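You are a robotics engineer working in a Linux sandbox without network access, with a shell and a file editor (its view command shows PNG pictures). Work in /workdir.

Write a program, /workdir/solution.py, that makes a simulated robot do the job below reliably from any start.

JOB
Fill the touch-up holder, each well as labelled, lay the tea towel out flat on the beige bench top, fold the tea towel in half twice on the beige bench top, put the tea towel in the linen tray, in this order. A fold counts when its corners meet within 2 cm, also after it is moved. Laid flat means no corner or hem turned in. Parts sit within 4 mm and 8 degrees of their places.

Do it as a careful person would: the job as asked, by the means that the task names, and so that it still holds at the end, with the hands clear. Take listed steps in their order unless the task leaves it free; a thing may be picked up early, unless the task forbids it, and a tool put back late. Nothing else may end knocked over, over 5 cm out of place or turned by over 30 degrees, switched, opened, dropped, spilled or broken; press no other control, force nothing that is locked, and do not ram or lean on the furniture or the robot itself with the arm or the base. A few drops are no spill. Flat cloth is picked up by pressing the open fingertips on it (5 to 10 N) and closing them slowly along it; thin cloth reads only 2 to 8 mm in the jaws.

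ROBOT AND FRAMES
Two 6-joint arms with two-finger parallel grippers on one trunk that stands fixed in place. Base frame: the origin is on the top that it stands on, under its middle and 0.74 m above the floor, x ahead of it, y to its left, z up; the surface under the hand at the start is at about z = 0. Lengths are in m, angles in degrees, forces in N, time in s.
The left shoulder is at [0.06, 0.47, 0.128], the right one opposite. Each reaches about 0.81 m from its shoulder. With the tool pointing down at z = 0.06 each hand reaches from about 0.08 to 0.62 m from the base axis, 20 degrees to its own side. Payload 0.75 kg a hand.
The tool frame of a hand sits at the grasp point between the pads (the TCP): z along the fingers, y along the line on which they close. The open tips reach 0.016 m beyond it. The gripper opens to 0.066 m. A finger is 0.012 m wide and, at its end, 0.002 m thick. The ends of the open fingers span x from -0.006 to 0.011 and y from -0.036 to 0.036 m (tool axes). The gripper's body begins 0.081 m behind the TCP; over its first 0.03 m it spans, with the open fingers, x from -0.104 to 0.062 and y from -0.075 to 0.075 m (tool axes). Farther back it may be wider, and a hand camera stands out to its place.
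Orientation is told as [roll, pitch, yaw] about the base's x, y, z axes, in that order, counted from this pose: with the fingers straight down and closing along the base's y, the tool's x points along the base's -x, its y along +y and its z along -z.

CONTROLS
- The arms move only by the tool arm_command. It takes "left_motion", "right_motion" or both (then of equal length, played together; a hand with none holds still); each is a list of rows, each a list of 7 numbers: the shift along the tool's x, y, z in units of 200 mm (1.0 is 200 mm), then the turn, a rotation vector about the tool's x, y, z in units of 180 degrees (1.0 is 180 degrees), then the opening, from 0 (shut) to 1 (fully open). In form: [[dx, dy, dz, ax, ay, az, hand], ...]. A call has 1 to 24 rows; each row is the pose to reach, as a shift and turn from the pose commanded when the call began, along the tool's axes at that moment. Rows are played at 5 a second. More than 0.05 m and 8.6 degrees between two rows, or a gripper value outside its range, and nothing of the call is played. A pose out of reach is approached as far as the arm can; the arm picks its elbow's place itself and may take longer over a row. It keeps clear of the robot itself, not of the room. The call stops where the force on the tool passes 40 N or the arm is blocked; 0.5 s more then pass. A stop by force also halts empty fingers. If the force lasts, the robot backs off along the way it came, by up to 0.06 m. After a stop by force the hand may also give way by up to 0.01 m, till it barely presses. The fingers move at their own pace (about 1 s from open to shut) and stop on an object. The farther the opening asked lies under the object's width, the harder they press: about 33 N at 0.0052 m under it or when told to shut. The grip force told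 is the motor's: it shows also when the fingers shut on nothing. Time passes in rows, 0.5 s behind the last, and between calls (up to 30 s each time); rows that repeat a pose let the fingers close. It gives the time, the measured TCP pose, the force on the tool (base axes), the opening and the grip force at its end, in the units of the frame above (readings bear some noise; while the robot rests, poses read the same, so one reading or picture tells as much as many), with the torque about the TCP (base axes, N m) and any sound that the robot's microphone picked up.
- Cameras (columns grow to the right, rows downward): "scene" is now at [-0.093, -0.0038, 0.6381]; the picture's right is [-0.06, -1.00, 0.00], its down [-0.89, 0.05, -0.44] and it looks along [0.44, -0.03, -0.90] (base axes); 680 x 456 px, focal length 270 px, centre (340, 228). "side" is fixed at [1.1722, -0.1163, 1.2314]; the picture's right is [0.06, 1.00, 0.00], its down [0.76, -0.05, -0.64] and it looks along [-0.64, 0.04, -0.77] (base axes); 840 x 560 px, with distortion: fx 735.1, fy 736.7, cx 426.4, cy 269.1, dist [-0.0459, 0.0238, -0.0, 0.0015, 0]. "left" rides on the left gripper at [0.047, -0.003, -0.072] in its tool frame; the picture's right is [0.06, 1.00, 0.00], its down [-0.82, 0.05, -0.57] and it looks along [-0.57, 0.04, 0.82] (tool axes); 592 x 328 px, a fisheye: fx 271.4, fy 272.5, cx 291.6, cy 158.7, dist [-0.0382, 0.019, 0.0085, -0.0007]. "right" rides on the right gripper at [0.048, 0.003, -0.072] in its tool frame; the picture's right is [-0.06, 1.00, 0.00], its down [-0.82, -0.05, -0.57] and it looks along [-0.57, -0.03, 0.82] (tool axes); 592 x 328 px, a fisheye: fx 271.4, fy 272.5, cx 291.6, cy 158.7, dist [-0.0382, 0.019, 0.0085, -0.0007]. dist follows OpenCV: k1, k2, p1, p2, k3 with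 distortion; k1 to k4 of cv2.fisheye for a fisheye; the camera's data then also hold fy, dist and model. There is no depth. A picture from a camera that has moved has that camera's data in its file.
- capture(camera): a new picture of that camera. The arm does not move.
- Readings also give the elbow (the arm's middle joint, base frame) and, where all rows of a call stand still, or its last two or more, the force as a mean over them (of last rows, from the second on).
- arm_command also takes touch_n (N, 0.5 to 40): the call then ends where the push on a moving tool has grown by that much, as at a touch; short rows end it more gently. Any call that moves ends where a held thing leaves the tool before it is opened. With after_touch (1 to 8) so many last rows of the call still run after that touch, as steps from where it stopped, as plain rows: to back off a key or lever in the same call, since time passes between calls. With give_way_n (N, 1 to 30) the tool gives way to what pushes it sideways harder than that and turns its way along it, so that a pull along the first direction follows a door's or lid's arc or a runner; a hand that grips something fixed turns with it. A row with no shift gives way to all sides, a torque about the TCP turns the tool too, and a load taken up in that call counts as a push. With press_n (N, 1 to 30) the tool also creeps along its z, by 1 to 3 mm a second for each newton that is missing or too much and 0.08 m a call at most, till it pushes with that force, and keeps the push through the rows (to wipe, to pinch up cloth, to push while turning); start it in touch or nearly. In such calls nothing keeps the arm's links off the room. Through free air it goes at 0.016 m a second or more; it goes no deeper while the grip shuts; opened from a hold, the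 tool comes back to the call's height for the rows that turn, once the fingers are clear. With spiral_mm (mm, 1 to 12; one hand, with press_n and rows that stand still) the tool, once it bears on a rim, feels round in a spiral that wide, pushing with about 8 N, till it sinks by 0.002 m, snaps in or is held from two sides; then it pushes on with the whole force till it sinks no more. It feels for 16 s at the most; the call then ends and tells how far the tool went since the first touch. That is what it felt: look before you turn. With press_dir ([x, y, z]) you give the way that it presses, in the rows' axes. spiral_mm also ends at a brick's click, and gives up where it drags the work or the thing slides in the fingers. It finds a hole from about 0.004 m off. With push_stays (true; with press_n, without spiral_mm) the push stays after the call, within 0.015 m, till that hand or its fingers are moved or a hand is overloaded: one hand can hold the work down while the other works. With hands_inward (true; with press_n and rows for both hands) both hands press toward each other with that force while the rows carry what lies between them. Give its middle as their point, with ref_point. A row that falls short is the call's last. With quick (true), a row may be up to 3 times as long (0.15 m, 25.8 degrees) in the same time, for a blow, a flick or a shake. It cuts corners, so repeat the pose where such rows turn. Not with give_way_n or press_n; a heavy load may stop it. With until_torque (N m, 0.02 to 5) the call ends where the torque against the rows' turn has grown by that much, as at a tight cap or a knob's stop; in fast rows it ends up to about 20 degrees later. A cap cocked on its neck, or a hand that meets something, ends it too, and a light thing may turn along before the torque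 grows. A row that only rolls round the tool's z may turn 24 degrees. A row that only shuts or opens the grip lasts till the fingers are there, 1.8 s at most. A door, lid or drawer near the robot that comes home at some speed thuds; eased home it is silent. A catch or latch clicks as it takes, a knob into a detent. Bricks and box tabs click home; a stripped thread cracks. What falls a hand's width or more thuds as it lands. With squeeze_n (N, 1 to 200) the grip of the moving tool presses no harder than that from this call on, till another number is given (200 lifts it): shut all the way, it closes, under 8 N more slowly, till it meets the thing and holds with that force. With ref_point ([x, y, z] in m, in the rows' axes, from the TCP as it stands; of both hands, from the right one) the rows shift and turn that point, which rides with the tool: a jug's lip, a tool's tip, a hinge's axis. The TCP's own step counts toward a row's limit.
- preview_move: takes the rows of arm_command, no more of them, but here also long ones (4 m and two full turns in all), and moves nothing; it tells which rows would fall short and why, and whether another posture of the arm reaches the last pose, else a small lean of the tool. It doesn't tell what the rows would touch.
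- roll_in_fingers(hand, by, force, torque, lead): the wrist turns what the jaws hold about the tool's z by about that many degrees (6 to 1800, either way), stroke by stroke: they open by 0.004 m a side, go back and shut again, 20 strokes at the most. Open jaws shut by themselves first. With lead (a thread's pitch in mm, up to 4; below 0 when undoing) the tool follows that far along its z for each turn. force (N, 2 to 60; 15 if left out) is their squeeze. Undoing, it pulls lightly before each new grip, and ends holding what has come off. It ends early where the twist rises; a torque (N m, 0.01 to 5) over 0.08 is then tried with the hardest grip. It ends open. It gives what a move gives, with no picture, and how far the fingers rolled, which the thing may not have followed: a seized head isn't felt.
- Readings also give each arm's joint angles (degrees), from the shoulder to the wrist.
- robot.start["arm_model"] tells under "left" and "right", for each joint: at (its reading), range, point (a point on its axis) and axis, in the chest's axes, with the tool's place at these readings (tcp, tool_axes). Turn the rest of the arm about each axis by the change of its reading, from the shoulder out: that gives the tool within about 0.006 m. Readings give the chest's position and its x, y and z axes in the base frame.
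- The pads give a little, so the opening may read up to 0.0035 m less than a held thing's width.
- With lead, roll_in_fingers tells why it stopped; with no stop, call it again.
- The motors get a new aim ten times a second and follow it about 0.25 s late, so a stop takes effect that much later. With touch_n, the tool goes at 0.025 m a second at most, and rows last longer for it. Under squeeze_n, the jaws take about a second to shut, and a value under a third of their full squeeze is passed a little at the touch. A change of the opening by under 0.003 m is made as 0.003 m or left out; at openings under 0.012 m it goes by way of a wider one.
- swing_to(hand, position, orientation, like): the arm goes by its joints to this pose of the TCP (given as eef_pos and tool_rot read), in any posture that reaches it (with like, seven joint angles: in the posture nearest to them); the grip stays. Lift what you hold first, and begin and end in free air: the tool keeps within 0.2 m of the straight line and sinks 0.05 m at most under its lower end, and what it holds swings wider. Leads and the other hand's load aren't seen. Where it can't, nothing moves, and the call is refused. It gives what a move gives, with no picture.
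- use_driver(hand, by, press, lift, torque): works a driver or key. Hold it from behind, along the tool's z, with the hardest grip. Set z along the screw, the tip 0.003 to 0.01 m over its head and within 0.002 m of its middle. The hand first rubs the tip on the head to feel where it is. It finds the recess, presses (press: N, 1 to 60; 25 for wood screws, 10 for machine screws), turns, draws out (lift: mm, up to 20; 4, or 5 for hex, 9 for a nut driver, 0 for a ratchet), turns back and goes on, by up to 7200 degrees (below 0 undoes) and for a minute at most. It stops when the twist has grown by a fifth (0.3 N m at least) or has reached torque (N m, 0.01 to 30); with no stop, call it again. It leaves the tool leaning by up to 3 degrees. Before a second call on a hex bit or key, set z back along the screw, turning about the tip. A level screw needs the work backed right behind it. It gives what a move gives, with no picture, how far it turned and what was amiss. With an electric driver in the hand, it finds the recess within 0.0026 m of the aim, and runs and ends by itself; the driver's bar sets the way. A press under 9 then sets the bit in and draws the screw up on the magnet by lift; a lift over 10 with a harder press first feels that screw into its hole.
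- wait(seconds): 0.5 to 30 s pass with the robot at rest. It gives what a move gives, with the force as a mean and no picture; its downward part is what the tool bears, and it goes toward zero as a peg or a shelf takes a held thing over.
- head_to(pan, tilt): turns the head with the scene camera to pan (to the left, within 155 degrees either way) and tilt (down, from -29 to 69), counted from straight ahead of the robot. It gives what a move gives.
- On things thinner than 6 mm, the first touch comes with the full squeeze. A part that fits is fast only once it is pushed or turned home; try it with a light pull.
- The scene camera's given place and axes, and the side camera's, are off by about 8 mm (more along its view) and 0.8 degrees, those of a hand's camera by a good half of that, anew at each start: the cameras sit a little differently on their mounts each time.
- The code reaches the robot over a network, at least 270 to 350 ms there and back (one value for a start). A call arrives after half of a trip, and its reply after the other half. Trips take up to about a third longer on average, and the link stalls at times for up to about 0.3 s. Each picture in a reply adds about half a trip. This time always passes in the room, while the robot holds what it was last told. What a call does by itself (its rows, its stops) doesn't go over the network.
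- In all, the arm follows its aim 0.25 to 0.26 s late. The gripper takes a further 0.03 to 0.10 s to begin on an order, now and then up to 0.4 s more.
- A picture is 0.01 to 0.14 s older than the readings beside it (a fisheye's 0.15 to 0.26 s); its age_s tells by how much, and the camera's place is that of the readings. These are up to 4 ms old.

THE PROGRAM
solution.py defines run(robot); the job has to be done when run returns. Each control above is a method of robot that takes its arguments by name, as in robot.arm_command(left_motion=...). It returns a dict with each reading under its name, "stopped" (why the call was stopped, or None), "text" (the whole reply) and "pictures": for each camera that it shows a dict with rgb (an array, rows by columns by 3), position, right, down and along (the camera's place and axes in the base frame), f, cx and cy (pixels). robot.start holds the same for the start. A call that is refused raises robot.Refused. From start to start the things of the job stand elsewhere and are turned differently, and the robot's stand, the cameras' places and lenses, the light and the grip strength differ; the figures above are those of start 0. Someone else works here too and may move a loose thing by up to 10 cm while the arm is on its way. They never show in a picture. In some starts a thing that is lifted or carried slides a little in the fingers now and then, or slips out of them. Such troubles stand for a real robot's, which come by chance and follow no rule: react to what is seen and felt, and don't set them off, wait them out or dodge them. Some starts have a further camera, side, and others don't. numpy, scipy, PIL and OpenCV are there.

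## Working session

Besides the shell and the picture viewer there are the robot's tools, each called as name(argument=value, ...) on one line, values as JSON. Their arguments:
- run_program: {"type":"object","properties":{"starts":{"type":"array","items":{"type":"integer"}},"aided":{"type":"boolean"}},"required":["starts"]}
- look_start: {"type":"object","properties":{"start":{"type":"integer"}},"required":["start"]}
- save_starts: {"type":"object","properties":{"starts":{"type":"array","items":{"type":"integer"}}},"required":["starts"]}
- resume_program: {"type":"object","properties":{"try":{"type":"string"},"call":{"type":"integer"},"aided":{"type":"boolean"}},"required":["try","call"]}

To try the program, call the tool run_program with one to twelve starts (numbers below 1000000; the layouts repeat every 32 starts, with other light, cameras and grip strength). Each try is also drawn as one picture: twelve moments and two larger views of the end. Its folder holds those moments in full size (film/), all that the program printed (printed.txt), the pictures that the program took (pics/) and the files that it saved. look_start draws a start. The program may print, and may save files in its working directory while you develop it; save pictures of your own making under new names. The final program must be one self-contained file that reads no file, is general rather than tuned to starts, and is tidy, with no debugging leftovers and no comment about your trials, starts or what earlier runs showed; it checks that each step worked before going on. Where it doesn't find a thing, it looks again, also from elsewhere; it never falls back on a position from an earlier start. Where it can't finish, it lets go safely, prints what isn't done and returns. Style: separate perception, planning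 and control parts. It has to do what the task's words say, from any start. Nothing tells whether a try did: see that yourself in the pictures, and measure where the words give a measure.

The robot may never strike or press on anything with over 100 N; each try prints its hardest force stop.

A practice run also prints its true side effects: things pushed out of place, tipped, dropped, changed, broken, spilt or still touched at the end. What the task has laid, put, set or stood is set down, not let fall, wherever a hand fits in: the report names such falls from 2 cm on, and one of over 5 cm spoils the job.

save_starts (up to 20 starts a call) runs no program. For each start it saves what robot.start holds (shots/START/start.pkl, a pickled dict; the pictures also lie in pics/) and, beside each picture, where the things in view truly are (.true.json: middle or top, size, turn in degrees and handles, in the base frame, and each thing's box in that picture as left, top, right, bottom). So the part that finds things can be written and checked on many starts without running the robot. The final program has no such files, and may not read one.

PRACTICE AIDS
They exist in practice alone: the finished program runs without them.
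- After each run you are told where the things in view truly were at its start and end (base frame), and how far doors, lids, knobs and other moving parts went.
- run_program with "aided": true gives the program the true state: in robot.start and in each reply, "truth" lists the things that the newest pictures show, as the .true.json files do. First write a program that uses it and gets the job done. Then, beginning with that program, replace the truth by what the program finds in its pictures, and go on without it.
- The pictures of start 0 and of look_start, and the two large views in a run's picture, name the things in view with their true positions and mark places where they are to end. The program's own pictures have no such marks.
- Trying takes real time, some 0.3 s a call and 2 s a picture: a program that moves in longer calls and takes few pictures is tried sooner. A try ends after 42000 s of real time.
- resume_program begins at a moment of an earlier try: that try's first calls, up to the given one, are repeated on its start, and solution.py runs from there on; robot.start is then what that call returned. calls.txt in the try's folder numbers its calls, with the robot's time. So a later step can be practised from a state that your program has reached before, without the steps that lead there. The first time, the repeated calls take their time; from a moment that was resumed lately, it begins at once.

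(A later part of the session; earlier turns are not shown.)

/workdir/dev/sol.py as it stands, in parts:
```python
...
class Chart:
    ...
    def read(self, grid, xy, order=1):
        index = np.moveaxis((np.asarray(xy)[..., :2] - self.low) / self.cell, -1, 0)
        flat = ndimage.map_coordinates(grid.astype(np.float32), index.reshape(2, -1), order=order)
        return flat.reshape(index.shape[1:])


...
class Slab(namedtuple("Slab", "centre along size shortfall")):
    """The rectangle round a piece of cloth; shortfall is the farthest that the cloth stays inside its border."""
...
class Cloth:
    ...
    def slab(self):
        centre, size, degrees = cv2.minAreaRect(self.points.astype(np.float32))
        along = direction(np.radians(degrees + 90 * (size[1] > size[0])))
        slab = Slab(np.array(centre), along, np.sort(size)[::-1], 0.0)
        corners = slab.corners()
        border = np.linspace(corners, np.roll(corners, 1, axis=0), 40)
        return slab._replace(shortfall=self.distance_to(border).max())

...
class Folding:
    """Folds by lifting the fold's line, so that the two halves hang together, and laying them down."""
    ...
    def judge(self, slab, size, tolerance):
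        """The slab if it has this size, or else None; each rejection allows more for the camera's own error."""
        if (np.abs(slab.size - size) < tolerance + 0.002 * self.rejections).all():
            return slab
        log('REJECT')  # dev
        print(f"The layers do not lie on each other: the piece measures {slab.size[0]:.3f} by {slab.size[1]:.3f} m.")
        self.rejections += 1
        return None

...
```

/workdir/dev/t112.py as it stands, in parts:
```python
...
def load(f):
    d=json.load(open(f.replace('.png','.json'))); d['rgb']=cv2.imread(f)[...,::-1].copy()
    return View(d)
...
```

View /workdir/tmp/a.png

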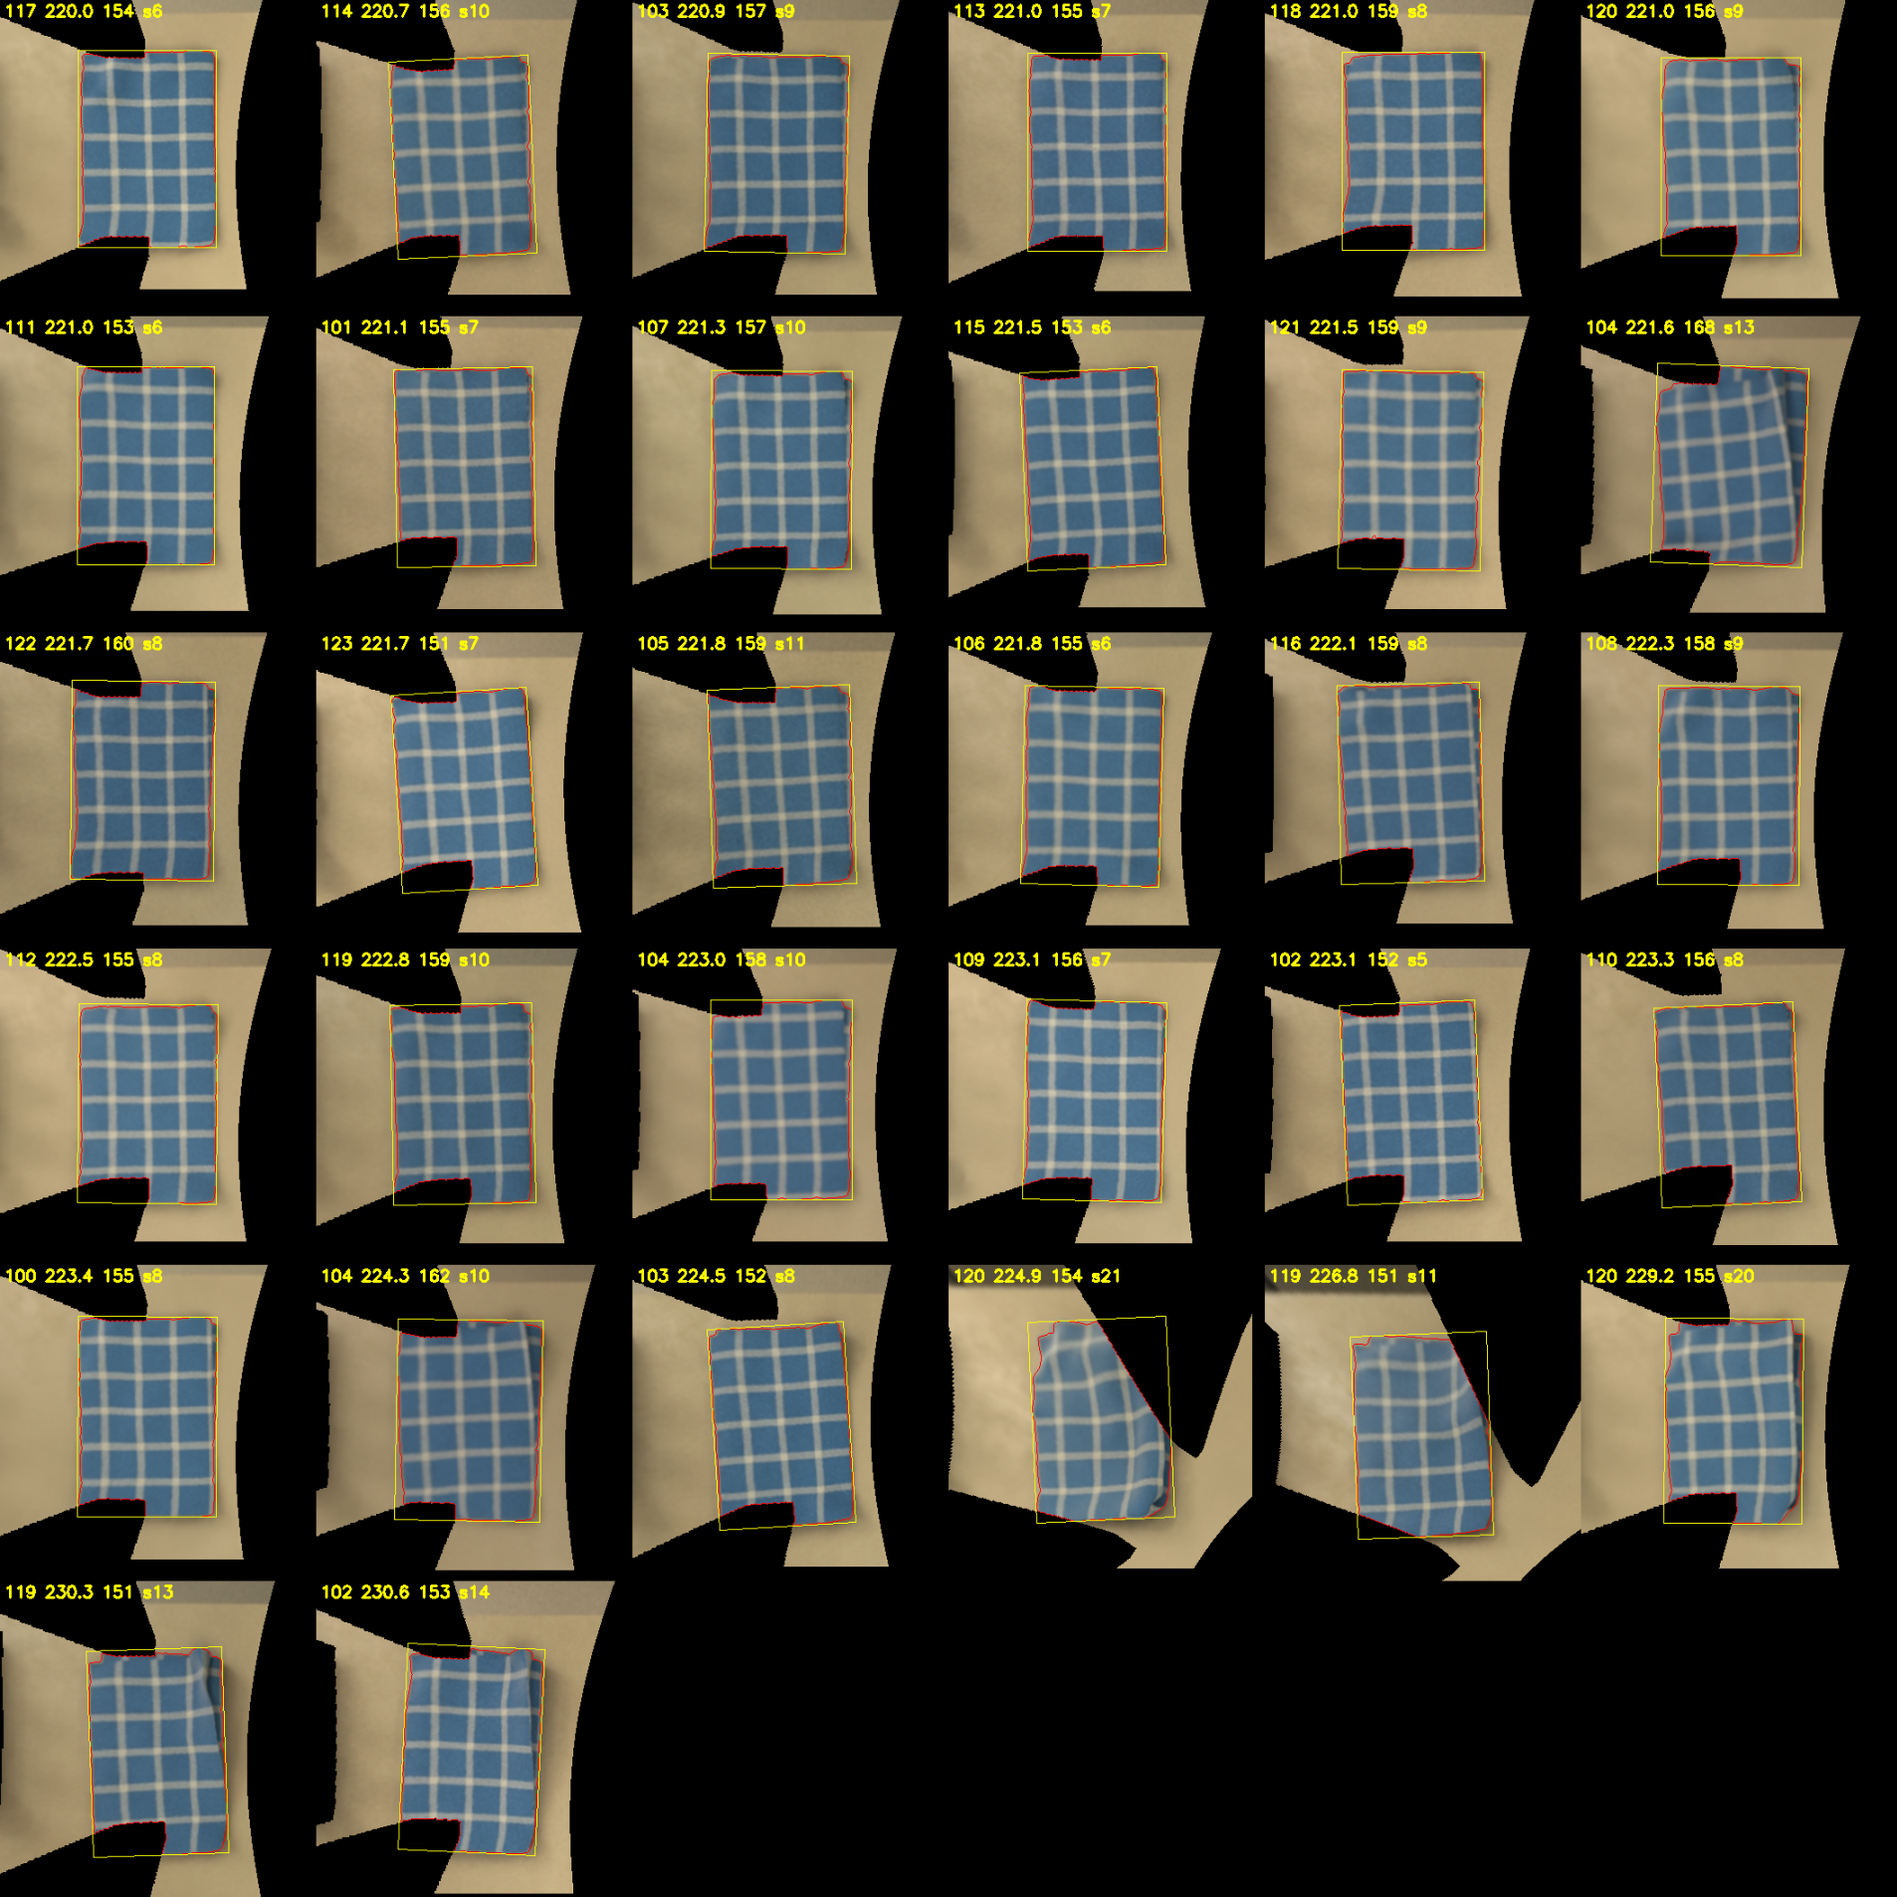

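```bash
cd /workdir && grep -h -A1 "strip TRUE" runs/0[89]*/log.txt runs/10*/log.txt | grep -v "^--" | paste - - | sed -E 's/.*\]\] (.*) open.*size (\[[^]]*\]) shortfall ([0-9]+).*/\2 s\3   \1/' | sort | awk '{print}' | column -c 200; grep -n "STRIP_SIZE\|PACKET_SIZE\|_TOLERANCE\|SPREAD_IN_TRAY" src/*.py | grep -v "# dev" | cut -c1-170; sed -n 14,20p src/23_see_towel.py
```

```text
src/52_towel.py:7:STRIP_SIZE, STRIP_TOLERANCE = np.array([[0.436, 0.147], [0.010, 0.009]])
src/52_towel.py:8:PACKET_SIZE, PACKET_TOLERANCE = np.array([[0.217, 0.153], [0.009, 0.012]])
src/52_towel.py:9:SPREAD_IN_TRAY = np.array([0.013, 0.005])
src/52_towel.py:424:        stretch = (0.05 + max(STRIP_SIZE[0] - slab.size[0], 0.0)) / 0.31
src/52_towel.py:445:        return self.judge(slab, STRIP_SIZE, STRIP_TOLERANCE)
src/52_towel.py:454:        return self.judge(slab, PACKET_SIZE + in_tray * SPREAD_IN_TRAY, PACKET_TOLERANCE + in_tray * 0.004)
src/52_towel.py:462:            goal = flat_pose((0.27 + PACKET_SIZE[0] / 2, hands.room.lane - 0.06), heading(slab.along))
src/52_towel.py:541:        if (np.abs(slab.size - [TOWEL_SIZE, STRIP_SIZE, PACKET_SIZE][self.folds]) > 0.035).any():

Tip = namedtuple("Tip", "p inward angle")


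class Slab(namedtuple("Slab", "centre along size shortfall")):
    """The rectangle round a piece of cloth; shortfall is the farthest that the cloth stays inside its border."""
bash: column: command not found
```

```bash
cd /workdir && grep -h -A1 "strip TRUE" runs/0[89]*/log.txt runs/10*/log.txt | grep -v "^--" | paste - - | sed -E 's/.*\]\] 01 ([0-9]+) 32 ([0-9]+) 03 ([0-9]+) 12 ([0-9]+).* open.*size (\[[^]]*\]) shortfall ([0-9]+).*/\5 s\6 : \1 \2 \3 \4/' | sort -u | paste - - - -
```

```text
[391. 162.] s17 : 7 7 381 389	[402. 161.] s15 : 7 8 384 392	[404. 151.] s18 : 5 2 403 405	[406. 159.] s28 : 37 5 367 398
[408. 163.] s14 : 12 16 374 395	[413. 152.] s13 : 2 6 406 399	[414. 155.] s15 : 8 18 414 394	[415. 155.] s23 : 2 4 413 411
[420. 156.] s25 : 37 5 384 413	[421. 156.] s15 : 14 13 399 405	[421. 158.] s13 : 14 15 395 404	[422. 150.] s13 : 10 7 414 408
[422. 153.] s14 : 3 9 422 413	[422. 160.] s32 : 4 3 423 423	[423. 158.] s32 : 6 7 426 433	[425. 165.] s13 : 2 4 403 400
[426. 148.] s9 : 9 4 413 421	[428. 151.] s13 : 6 7 412 417	[428. 155.] s18 : 36 4 404 425	[429. 148.] s8 : 4 4 426 428
[429. 151.] s13 : 6 7 412 417	[429. 154.] s16 : 13 13 431 409	[429. 155.] s10 : 5 14 426 412	[430. 149.] s14 : 4 4 432 436
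[430. 151.] s12 : 6 8 416 421	[431. 147.] s8 : 5 10 427 416	[431. 148.] s9 : 6 7 430 437	[431. 149.] s12 : 4 5 433 436
[431. 157.] s13 : 11 4 415 424	[432. 143.] s10 : 5 4 424 427	[432. 145.] s7 : 4 5 431 433	[432. 145.] s7 : 6 4 428 431
[432. 147.] s11 : 5 6 417 423	[433. 144.] s6 : 6 5 431 431	[433. 144.] s9 : 5 7 427 432	[433. 145.] s9 : 4 5 430 431
[433. 146.] s7 : 12 12 414 436	[433. 147.] s10 : 5 6 424 428	[433. 147.] s12 : 11 3 424 416	[433. 147.] s9 : 6 8 430 421
[433. 150.] s13 : 9 2 434 427	[433. 153.] s16 : 6 6 410 411	[433. 154.] s12 : 16 6 406 405	[434. 144.] s8 : 9 4 427 433
[434. 145.] s7 : 6 4 430 434	[434. 146.] s13 : 2 3 423 420	[434. 146.] s9 : 5 8 422 431	[434. 147.] s11 : 7 4 420 420
[434. 148.] s14 : 5 3 416 417	[434. 154.] s15 : 12 12 410 432	[435. 146.] s10 : 2 7 422 426	[435. 148.] s16 : 3 4 417 416
[435. 148.] s9 : 13 4 434 421	[435. 169.] s19 : 16 9 390 410	[436. 147.] s14 : 5 13 435 423	[436. 147.] s8 : 9 1 432 427
[436. 148.] s6 : 5 3 430 433	[436. 149.] s14 : 9 4 415 420	[436. 149.] s6 : 6 3 429 433	[436. 149.] s8 : 8 7 420 421
[436. 157.] s16 : 24 5 401 423	[437. 144.] s12 : 5 7 427 433	[437. 145.] s10 : 5 7 422 431	[437. 145.] s14 : 7 5 424 430
[437. 146.] s13 : 9 8 431 426	[437. 147.] s10 : 2 7 420 424	[437. 147.] s10 : 4 9 420 425	[437. 147.] s12 : 8 2 432 427
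[437. 147.] s7 : 4 9 431 422	[437. 152.] s10 : 3 9 415 419	[438. 144.] s11 : 7 8 426 429	[438. 145.] s10 : 4 4 426 422
[438. 145.] s11 : 2 4 429 426	[438. 146.] s8 : 2 3 432 429	[438. 146.] s8 : 3 3 432 432	[438. 146.] s9 : 3 4 431 430
[438. 147.] s9 : 3 12 424 436	[438. 148.] s11 : 6 19 434 416	[438. 150.] s13 : 19 3 433 416	[438. 150.] s8 : 18 10 411 436
[439. 142.] s14 : 2 3 429 429	[439. 144.] s8 : 5 8 428 437	[439. 144.] s9 : 3 3 429 429	[439. 146.] s10 : 6 8 426 435
[439. 147.] s15 : 6 5 419 425	[439. 147.] s9 : 6 5 432 433	[439. 148.] s8 : 3 4 430 428	[439. 148.] s9 : 2 5 434 432
[439. 149.] s14 : 11 4 426 433	[439. 151.] s8 : 5 12 416 422	[439. 152.] s16 : 6 5 411 415	[440. 144.] s14 : 11 3 430 424
[440. 147.] s7 : 4 5 432 430	[440. 147.] s8 : 5 5 430 430	[440. 148.] s10 : 13 8 421 436	[440. 148.] s8 : 3 11 425 435
[440. 148.] s8 : 4 4 431 428	[440. 149.] s10 : 2 11 423 432	[440. 149.] s8 : 2 4 434 431	[440. 159.] s15 : 24 5 408 429
[440. 164.] s14 : 16 9 402 421	[441. 144.] s16 : 6 5 423 429	[441. 146.] s16 : 12 13 427 432	[441. 147.] s8 : 2 10 425 435
[441. 147.] s9 : 2 10 426 433	[441. 147.] s9 : 6 4 432 424	[441. 148.] s8 : 2 11 425 433	[441. 148.] s8 : 2 12 422 432
[441. 148.] s9 : 2 11 423 432	[441. 149.] s8 : 17 6 422 421	[441. 153.] s19 : 7 9 410 419	[442. 144.] s15 : 9 4 428 424
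[442. 146.] s10 : 3 10 423 431	[442. 146.] s12 : 13 7 425 437	[442. 149.] s17 : 7 4 419 416	[442. 149.] s7 : 2 4 432 429
[442. 150.] s7 : 3 5 429 425	[442. 150.] s9 : 4 11 422 432	[442. 151.] s8 : 17 6 423 421	[442. 155.] s15 : 22 6 410 430
[443. 145.] s13 : 2 8 421 428	[443. 145.] s15 : 7 9 424 422	[443. 145.] s18 : 11 7 425 421	[443. 154.] s13 : 22 5 412 434
[444. 144.] s15 : 14 5 419 427	[444. 145.] s12 : 3 5 431 426	[444. 145.] s12 : 5 12 420 427	[445. 155.] s15 : 32 3 418 432
[446. 147.] s17 : 20 9 423 432	[446. 148.] s8 : 16 7 422 422	[447. 152.] s18 : 25 13 421 419	[447. 152.] s24 : 24 6 423 436
[448. 147.] s11 : 9 4 428 427	[450. 151.] s10 : 18 6 423 412		
```

```bash
cd /workdir && python3 - <<'EOF'
def sub(f,a,b):
    t=open('src/'+f).read(); assert t.count(a)==1,(f,a,t.count(a)); open('src/'+f,'w').write(t.replace(a,b))
J='52_towel.py'
sub(J,'''STRIP_SIZE, STRIP_TOLERANCE = np.array([[0.436, 0.147], [0.010, 0.009]])
PACKET_SIZE, PACKET_TOLERANCE = np.array([[0.217, 0.153], [0.009, 0.012]])
SPREAD_IN_TRAY = np.array([0.013, 0.005])
''','''# The tolerances are for a folded piece's length, its width and the shortfall of its outline.
STRIP_SIZE, STRIP_TOLERANCE = np.array([0.436, 0.147]), np.array([0.010, 0.009, 0.025])
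PACKET_SIZE, PACKET_TOLERANCE = np.array([0.217, 0.153]), np.array([0.007, 0.011, 0.012])
SPREAD_IN_TRAY = np.array([0.011, 0.005])
''')
sub(J,'''        """The slab if it has this size, or else None; each rejection allows more for the camera's own error."""
        if (np.abs(slab.size - size) < tolerance + 0.002 * self.rejections).all():
''','''        """The slab if it is a rectangle of this size, or else None; each rejection allows for more camera error."""
        if (np.append(np.abs(slab.size - size), slab.shortfall) < tolerance + 0.001 * self.rejections).all():
''')
EOF
python3 build.py lib && python3 build.py release && python3 dev/unused.py; awk 'length>120' solution.py | wc -l; diff tmp/release_b.py solution.py
cd dev && cat > t134.py <<'EOF'
from util import *
import sol; sol.log=lambda *a:None
for r in pickle.load(open('/workdir/tmp/packets.pkl','rb')):
    f=Folding(None,None,None); s=Slab(*r['slab']); T=r['name']=='packetT'
    a=(STRIP_SIZE,STRIP_TOLERANCE) if r['name']=='strip' else (PACKET_SIZE+T*SPREAD_IN_TRAY,PACKET_TOLERANCE+T*0.004)
    if (abs(s.size-a[0])<0.02).all() and f.judge(s,*a) is None: print('   ',r['run'],r['name'],r['pic'])
EOF
python3 t134.py; cd ..; cp solution.py tmp/release_c.py; rm -rf tmp/src_c; cp -r src tmp/src_c
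```

```text
built lib 3370 lines
built release 3236 lines
once []
[]
blank runs 0
0
1869a1870,1874
> def stop_trouble(stopped, load):
>     """The trouble that it means when a move with a load was stopped early."""
>     return Trouble(f"the {load} slipped out" if "left the tool" in stopped else "an arm was stopped on its way")
> 
> 
2139c2144
<             raise Trouble("the towel slipped out" if "left the tool" in stopped else "an arm was stopped on its way")
---
>             raise stop_trouble(stopped, "towel")
2514,2515c2519,2521
<         if self.rig.move(self.arm, *route, rest=1, **options):
<             raise Trouble("the arm was stopped on its way")
---
>         stopped = self.rig.move(self.arm, *route, rest=1, **options)
>         if stopped:
>             raise stop_trouble(stopped, "container")
2674,2676c2680,2683
< STRIP_SIZE, STRIP_TOLERANCE = np.array([[0.436, 0.147], [0.010, 0.009]])
< PACKET_SIZE, PACKET_TOLERANCE = np.array([[0.217, 0.153], [0.009, 0.012]])
< SPREAD_IN_TRAY = np.array([0.013, 0.005])
---
> # The tolerances are for a folded piece's length, its width and the shortfall of its outline.
> STRIP_SIZE, STRIP_TOLERANCE = np.array([0.436, 0.147]), np.array([0.010, 0.009, 0.025])
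> PACKET_SIZE, PACKET_TOLERANCE = np.array([0.217, 0.153]), np.array([0.007, 0.011, 0.012])
> SPREAD_IN_TRAY = np.array([0.011, 0.005])
3056,3057c3063,3064
<         """The slab if it has this size, or else None; each rejection allows more for the camera's own error."""
<         if (np.abs(slab.size - size) < tolerance + 0.002 * self.rejections).all():
---
>         """The slab if it is a rectangle of this size, or else None; each rejection allows for more camera error."""
>         if (np.append(np.abs(slab.size - size), slab.shortfall) < tolerance + 0.001 * self.rejections).all():
3114c3121
<     STEPS = 45
---
>     STEPS = 70
The layers do not lie on each other: the piece measures 0.231 by 0.153 m.
    102_start102 packet 758_right.png
The layers do not lie on each other: the piece measures 0.225 by 0.152 m.
    102_start103 packet 998_right.png
The layers do not lie on each other: the piece measures 0.224 by 0.162 m.
    102_start104 packet 643_right.png
The layers do not lie on each other: the piece measures 0.222 by 0.168 m.
    102_start104 packet 663_right.png
The layers do not lie on each other: the piece measures 0.230 by 0.151 m.
    106_start119 packet 652_right.png
The layers do not lie on each other: the piece measures 0.227 by 0.151 m.
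    106_start119 packet 656_right.png
The layers do not lie on each other: the piece measures 0.229 by 0.155 m.
    106_start120 packet 640_right.png
The layers do not lie on each other: the piece measures 0.225 by 0.154 m.
    106_start120 packet 644_right.png
```

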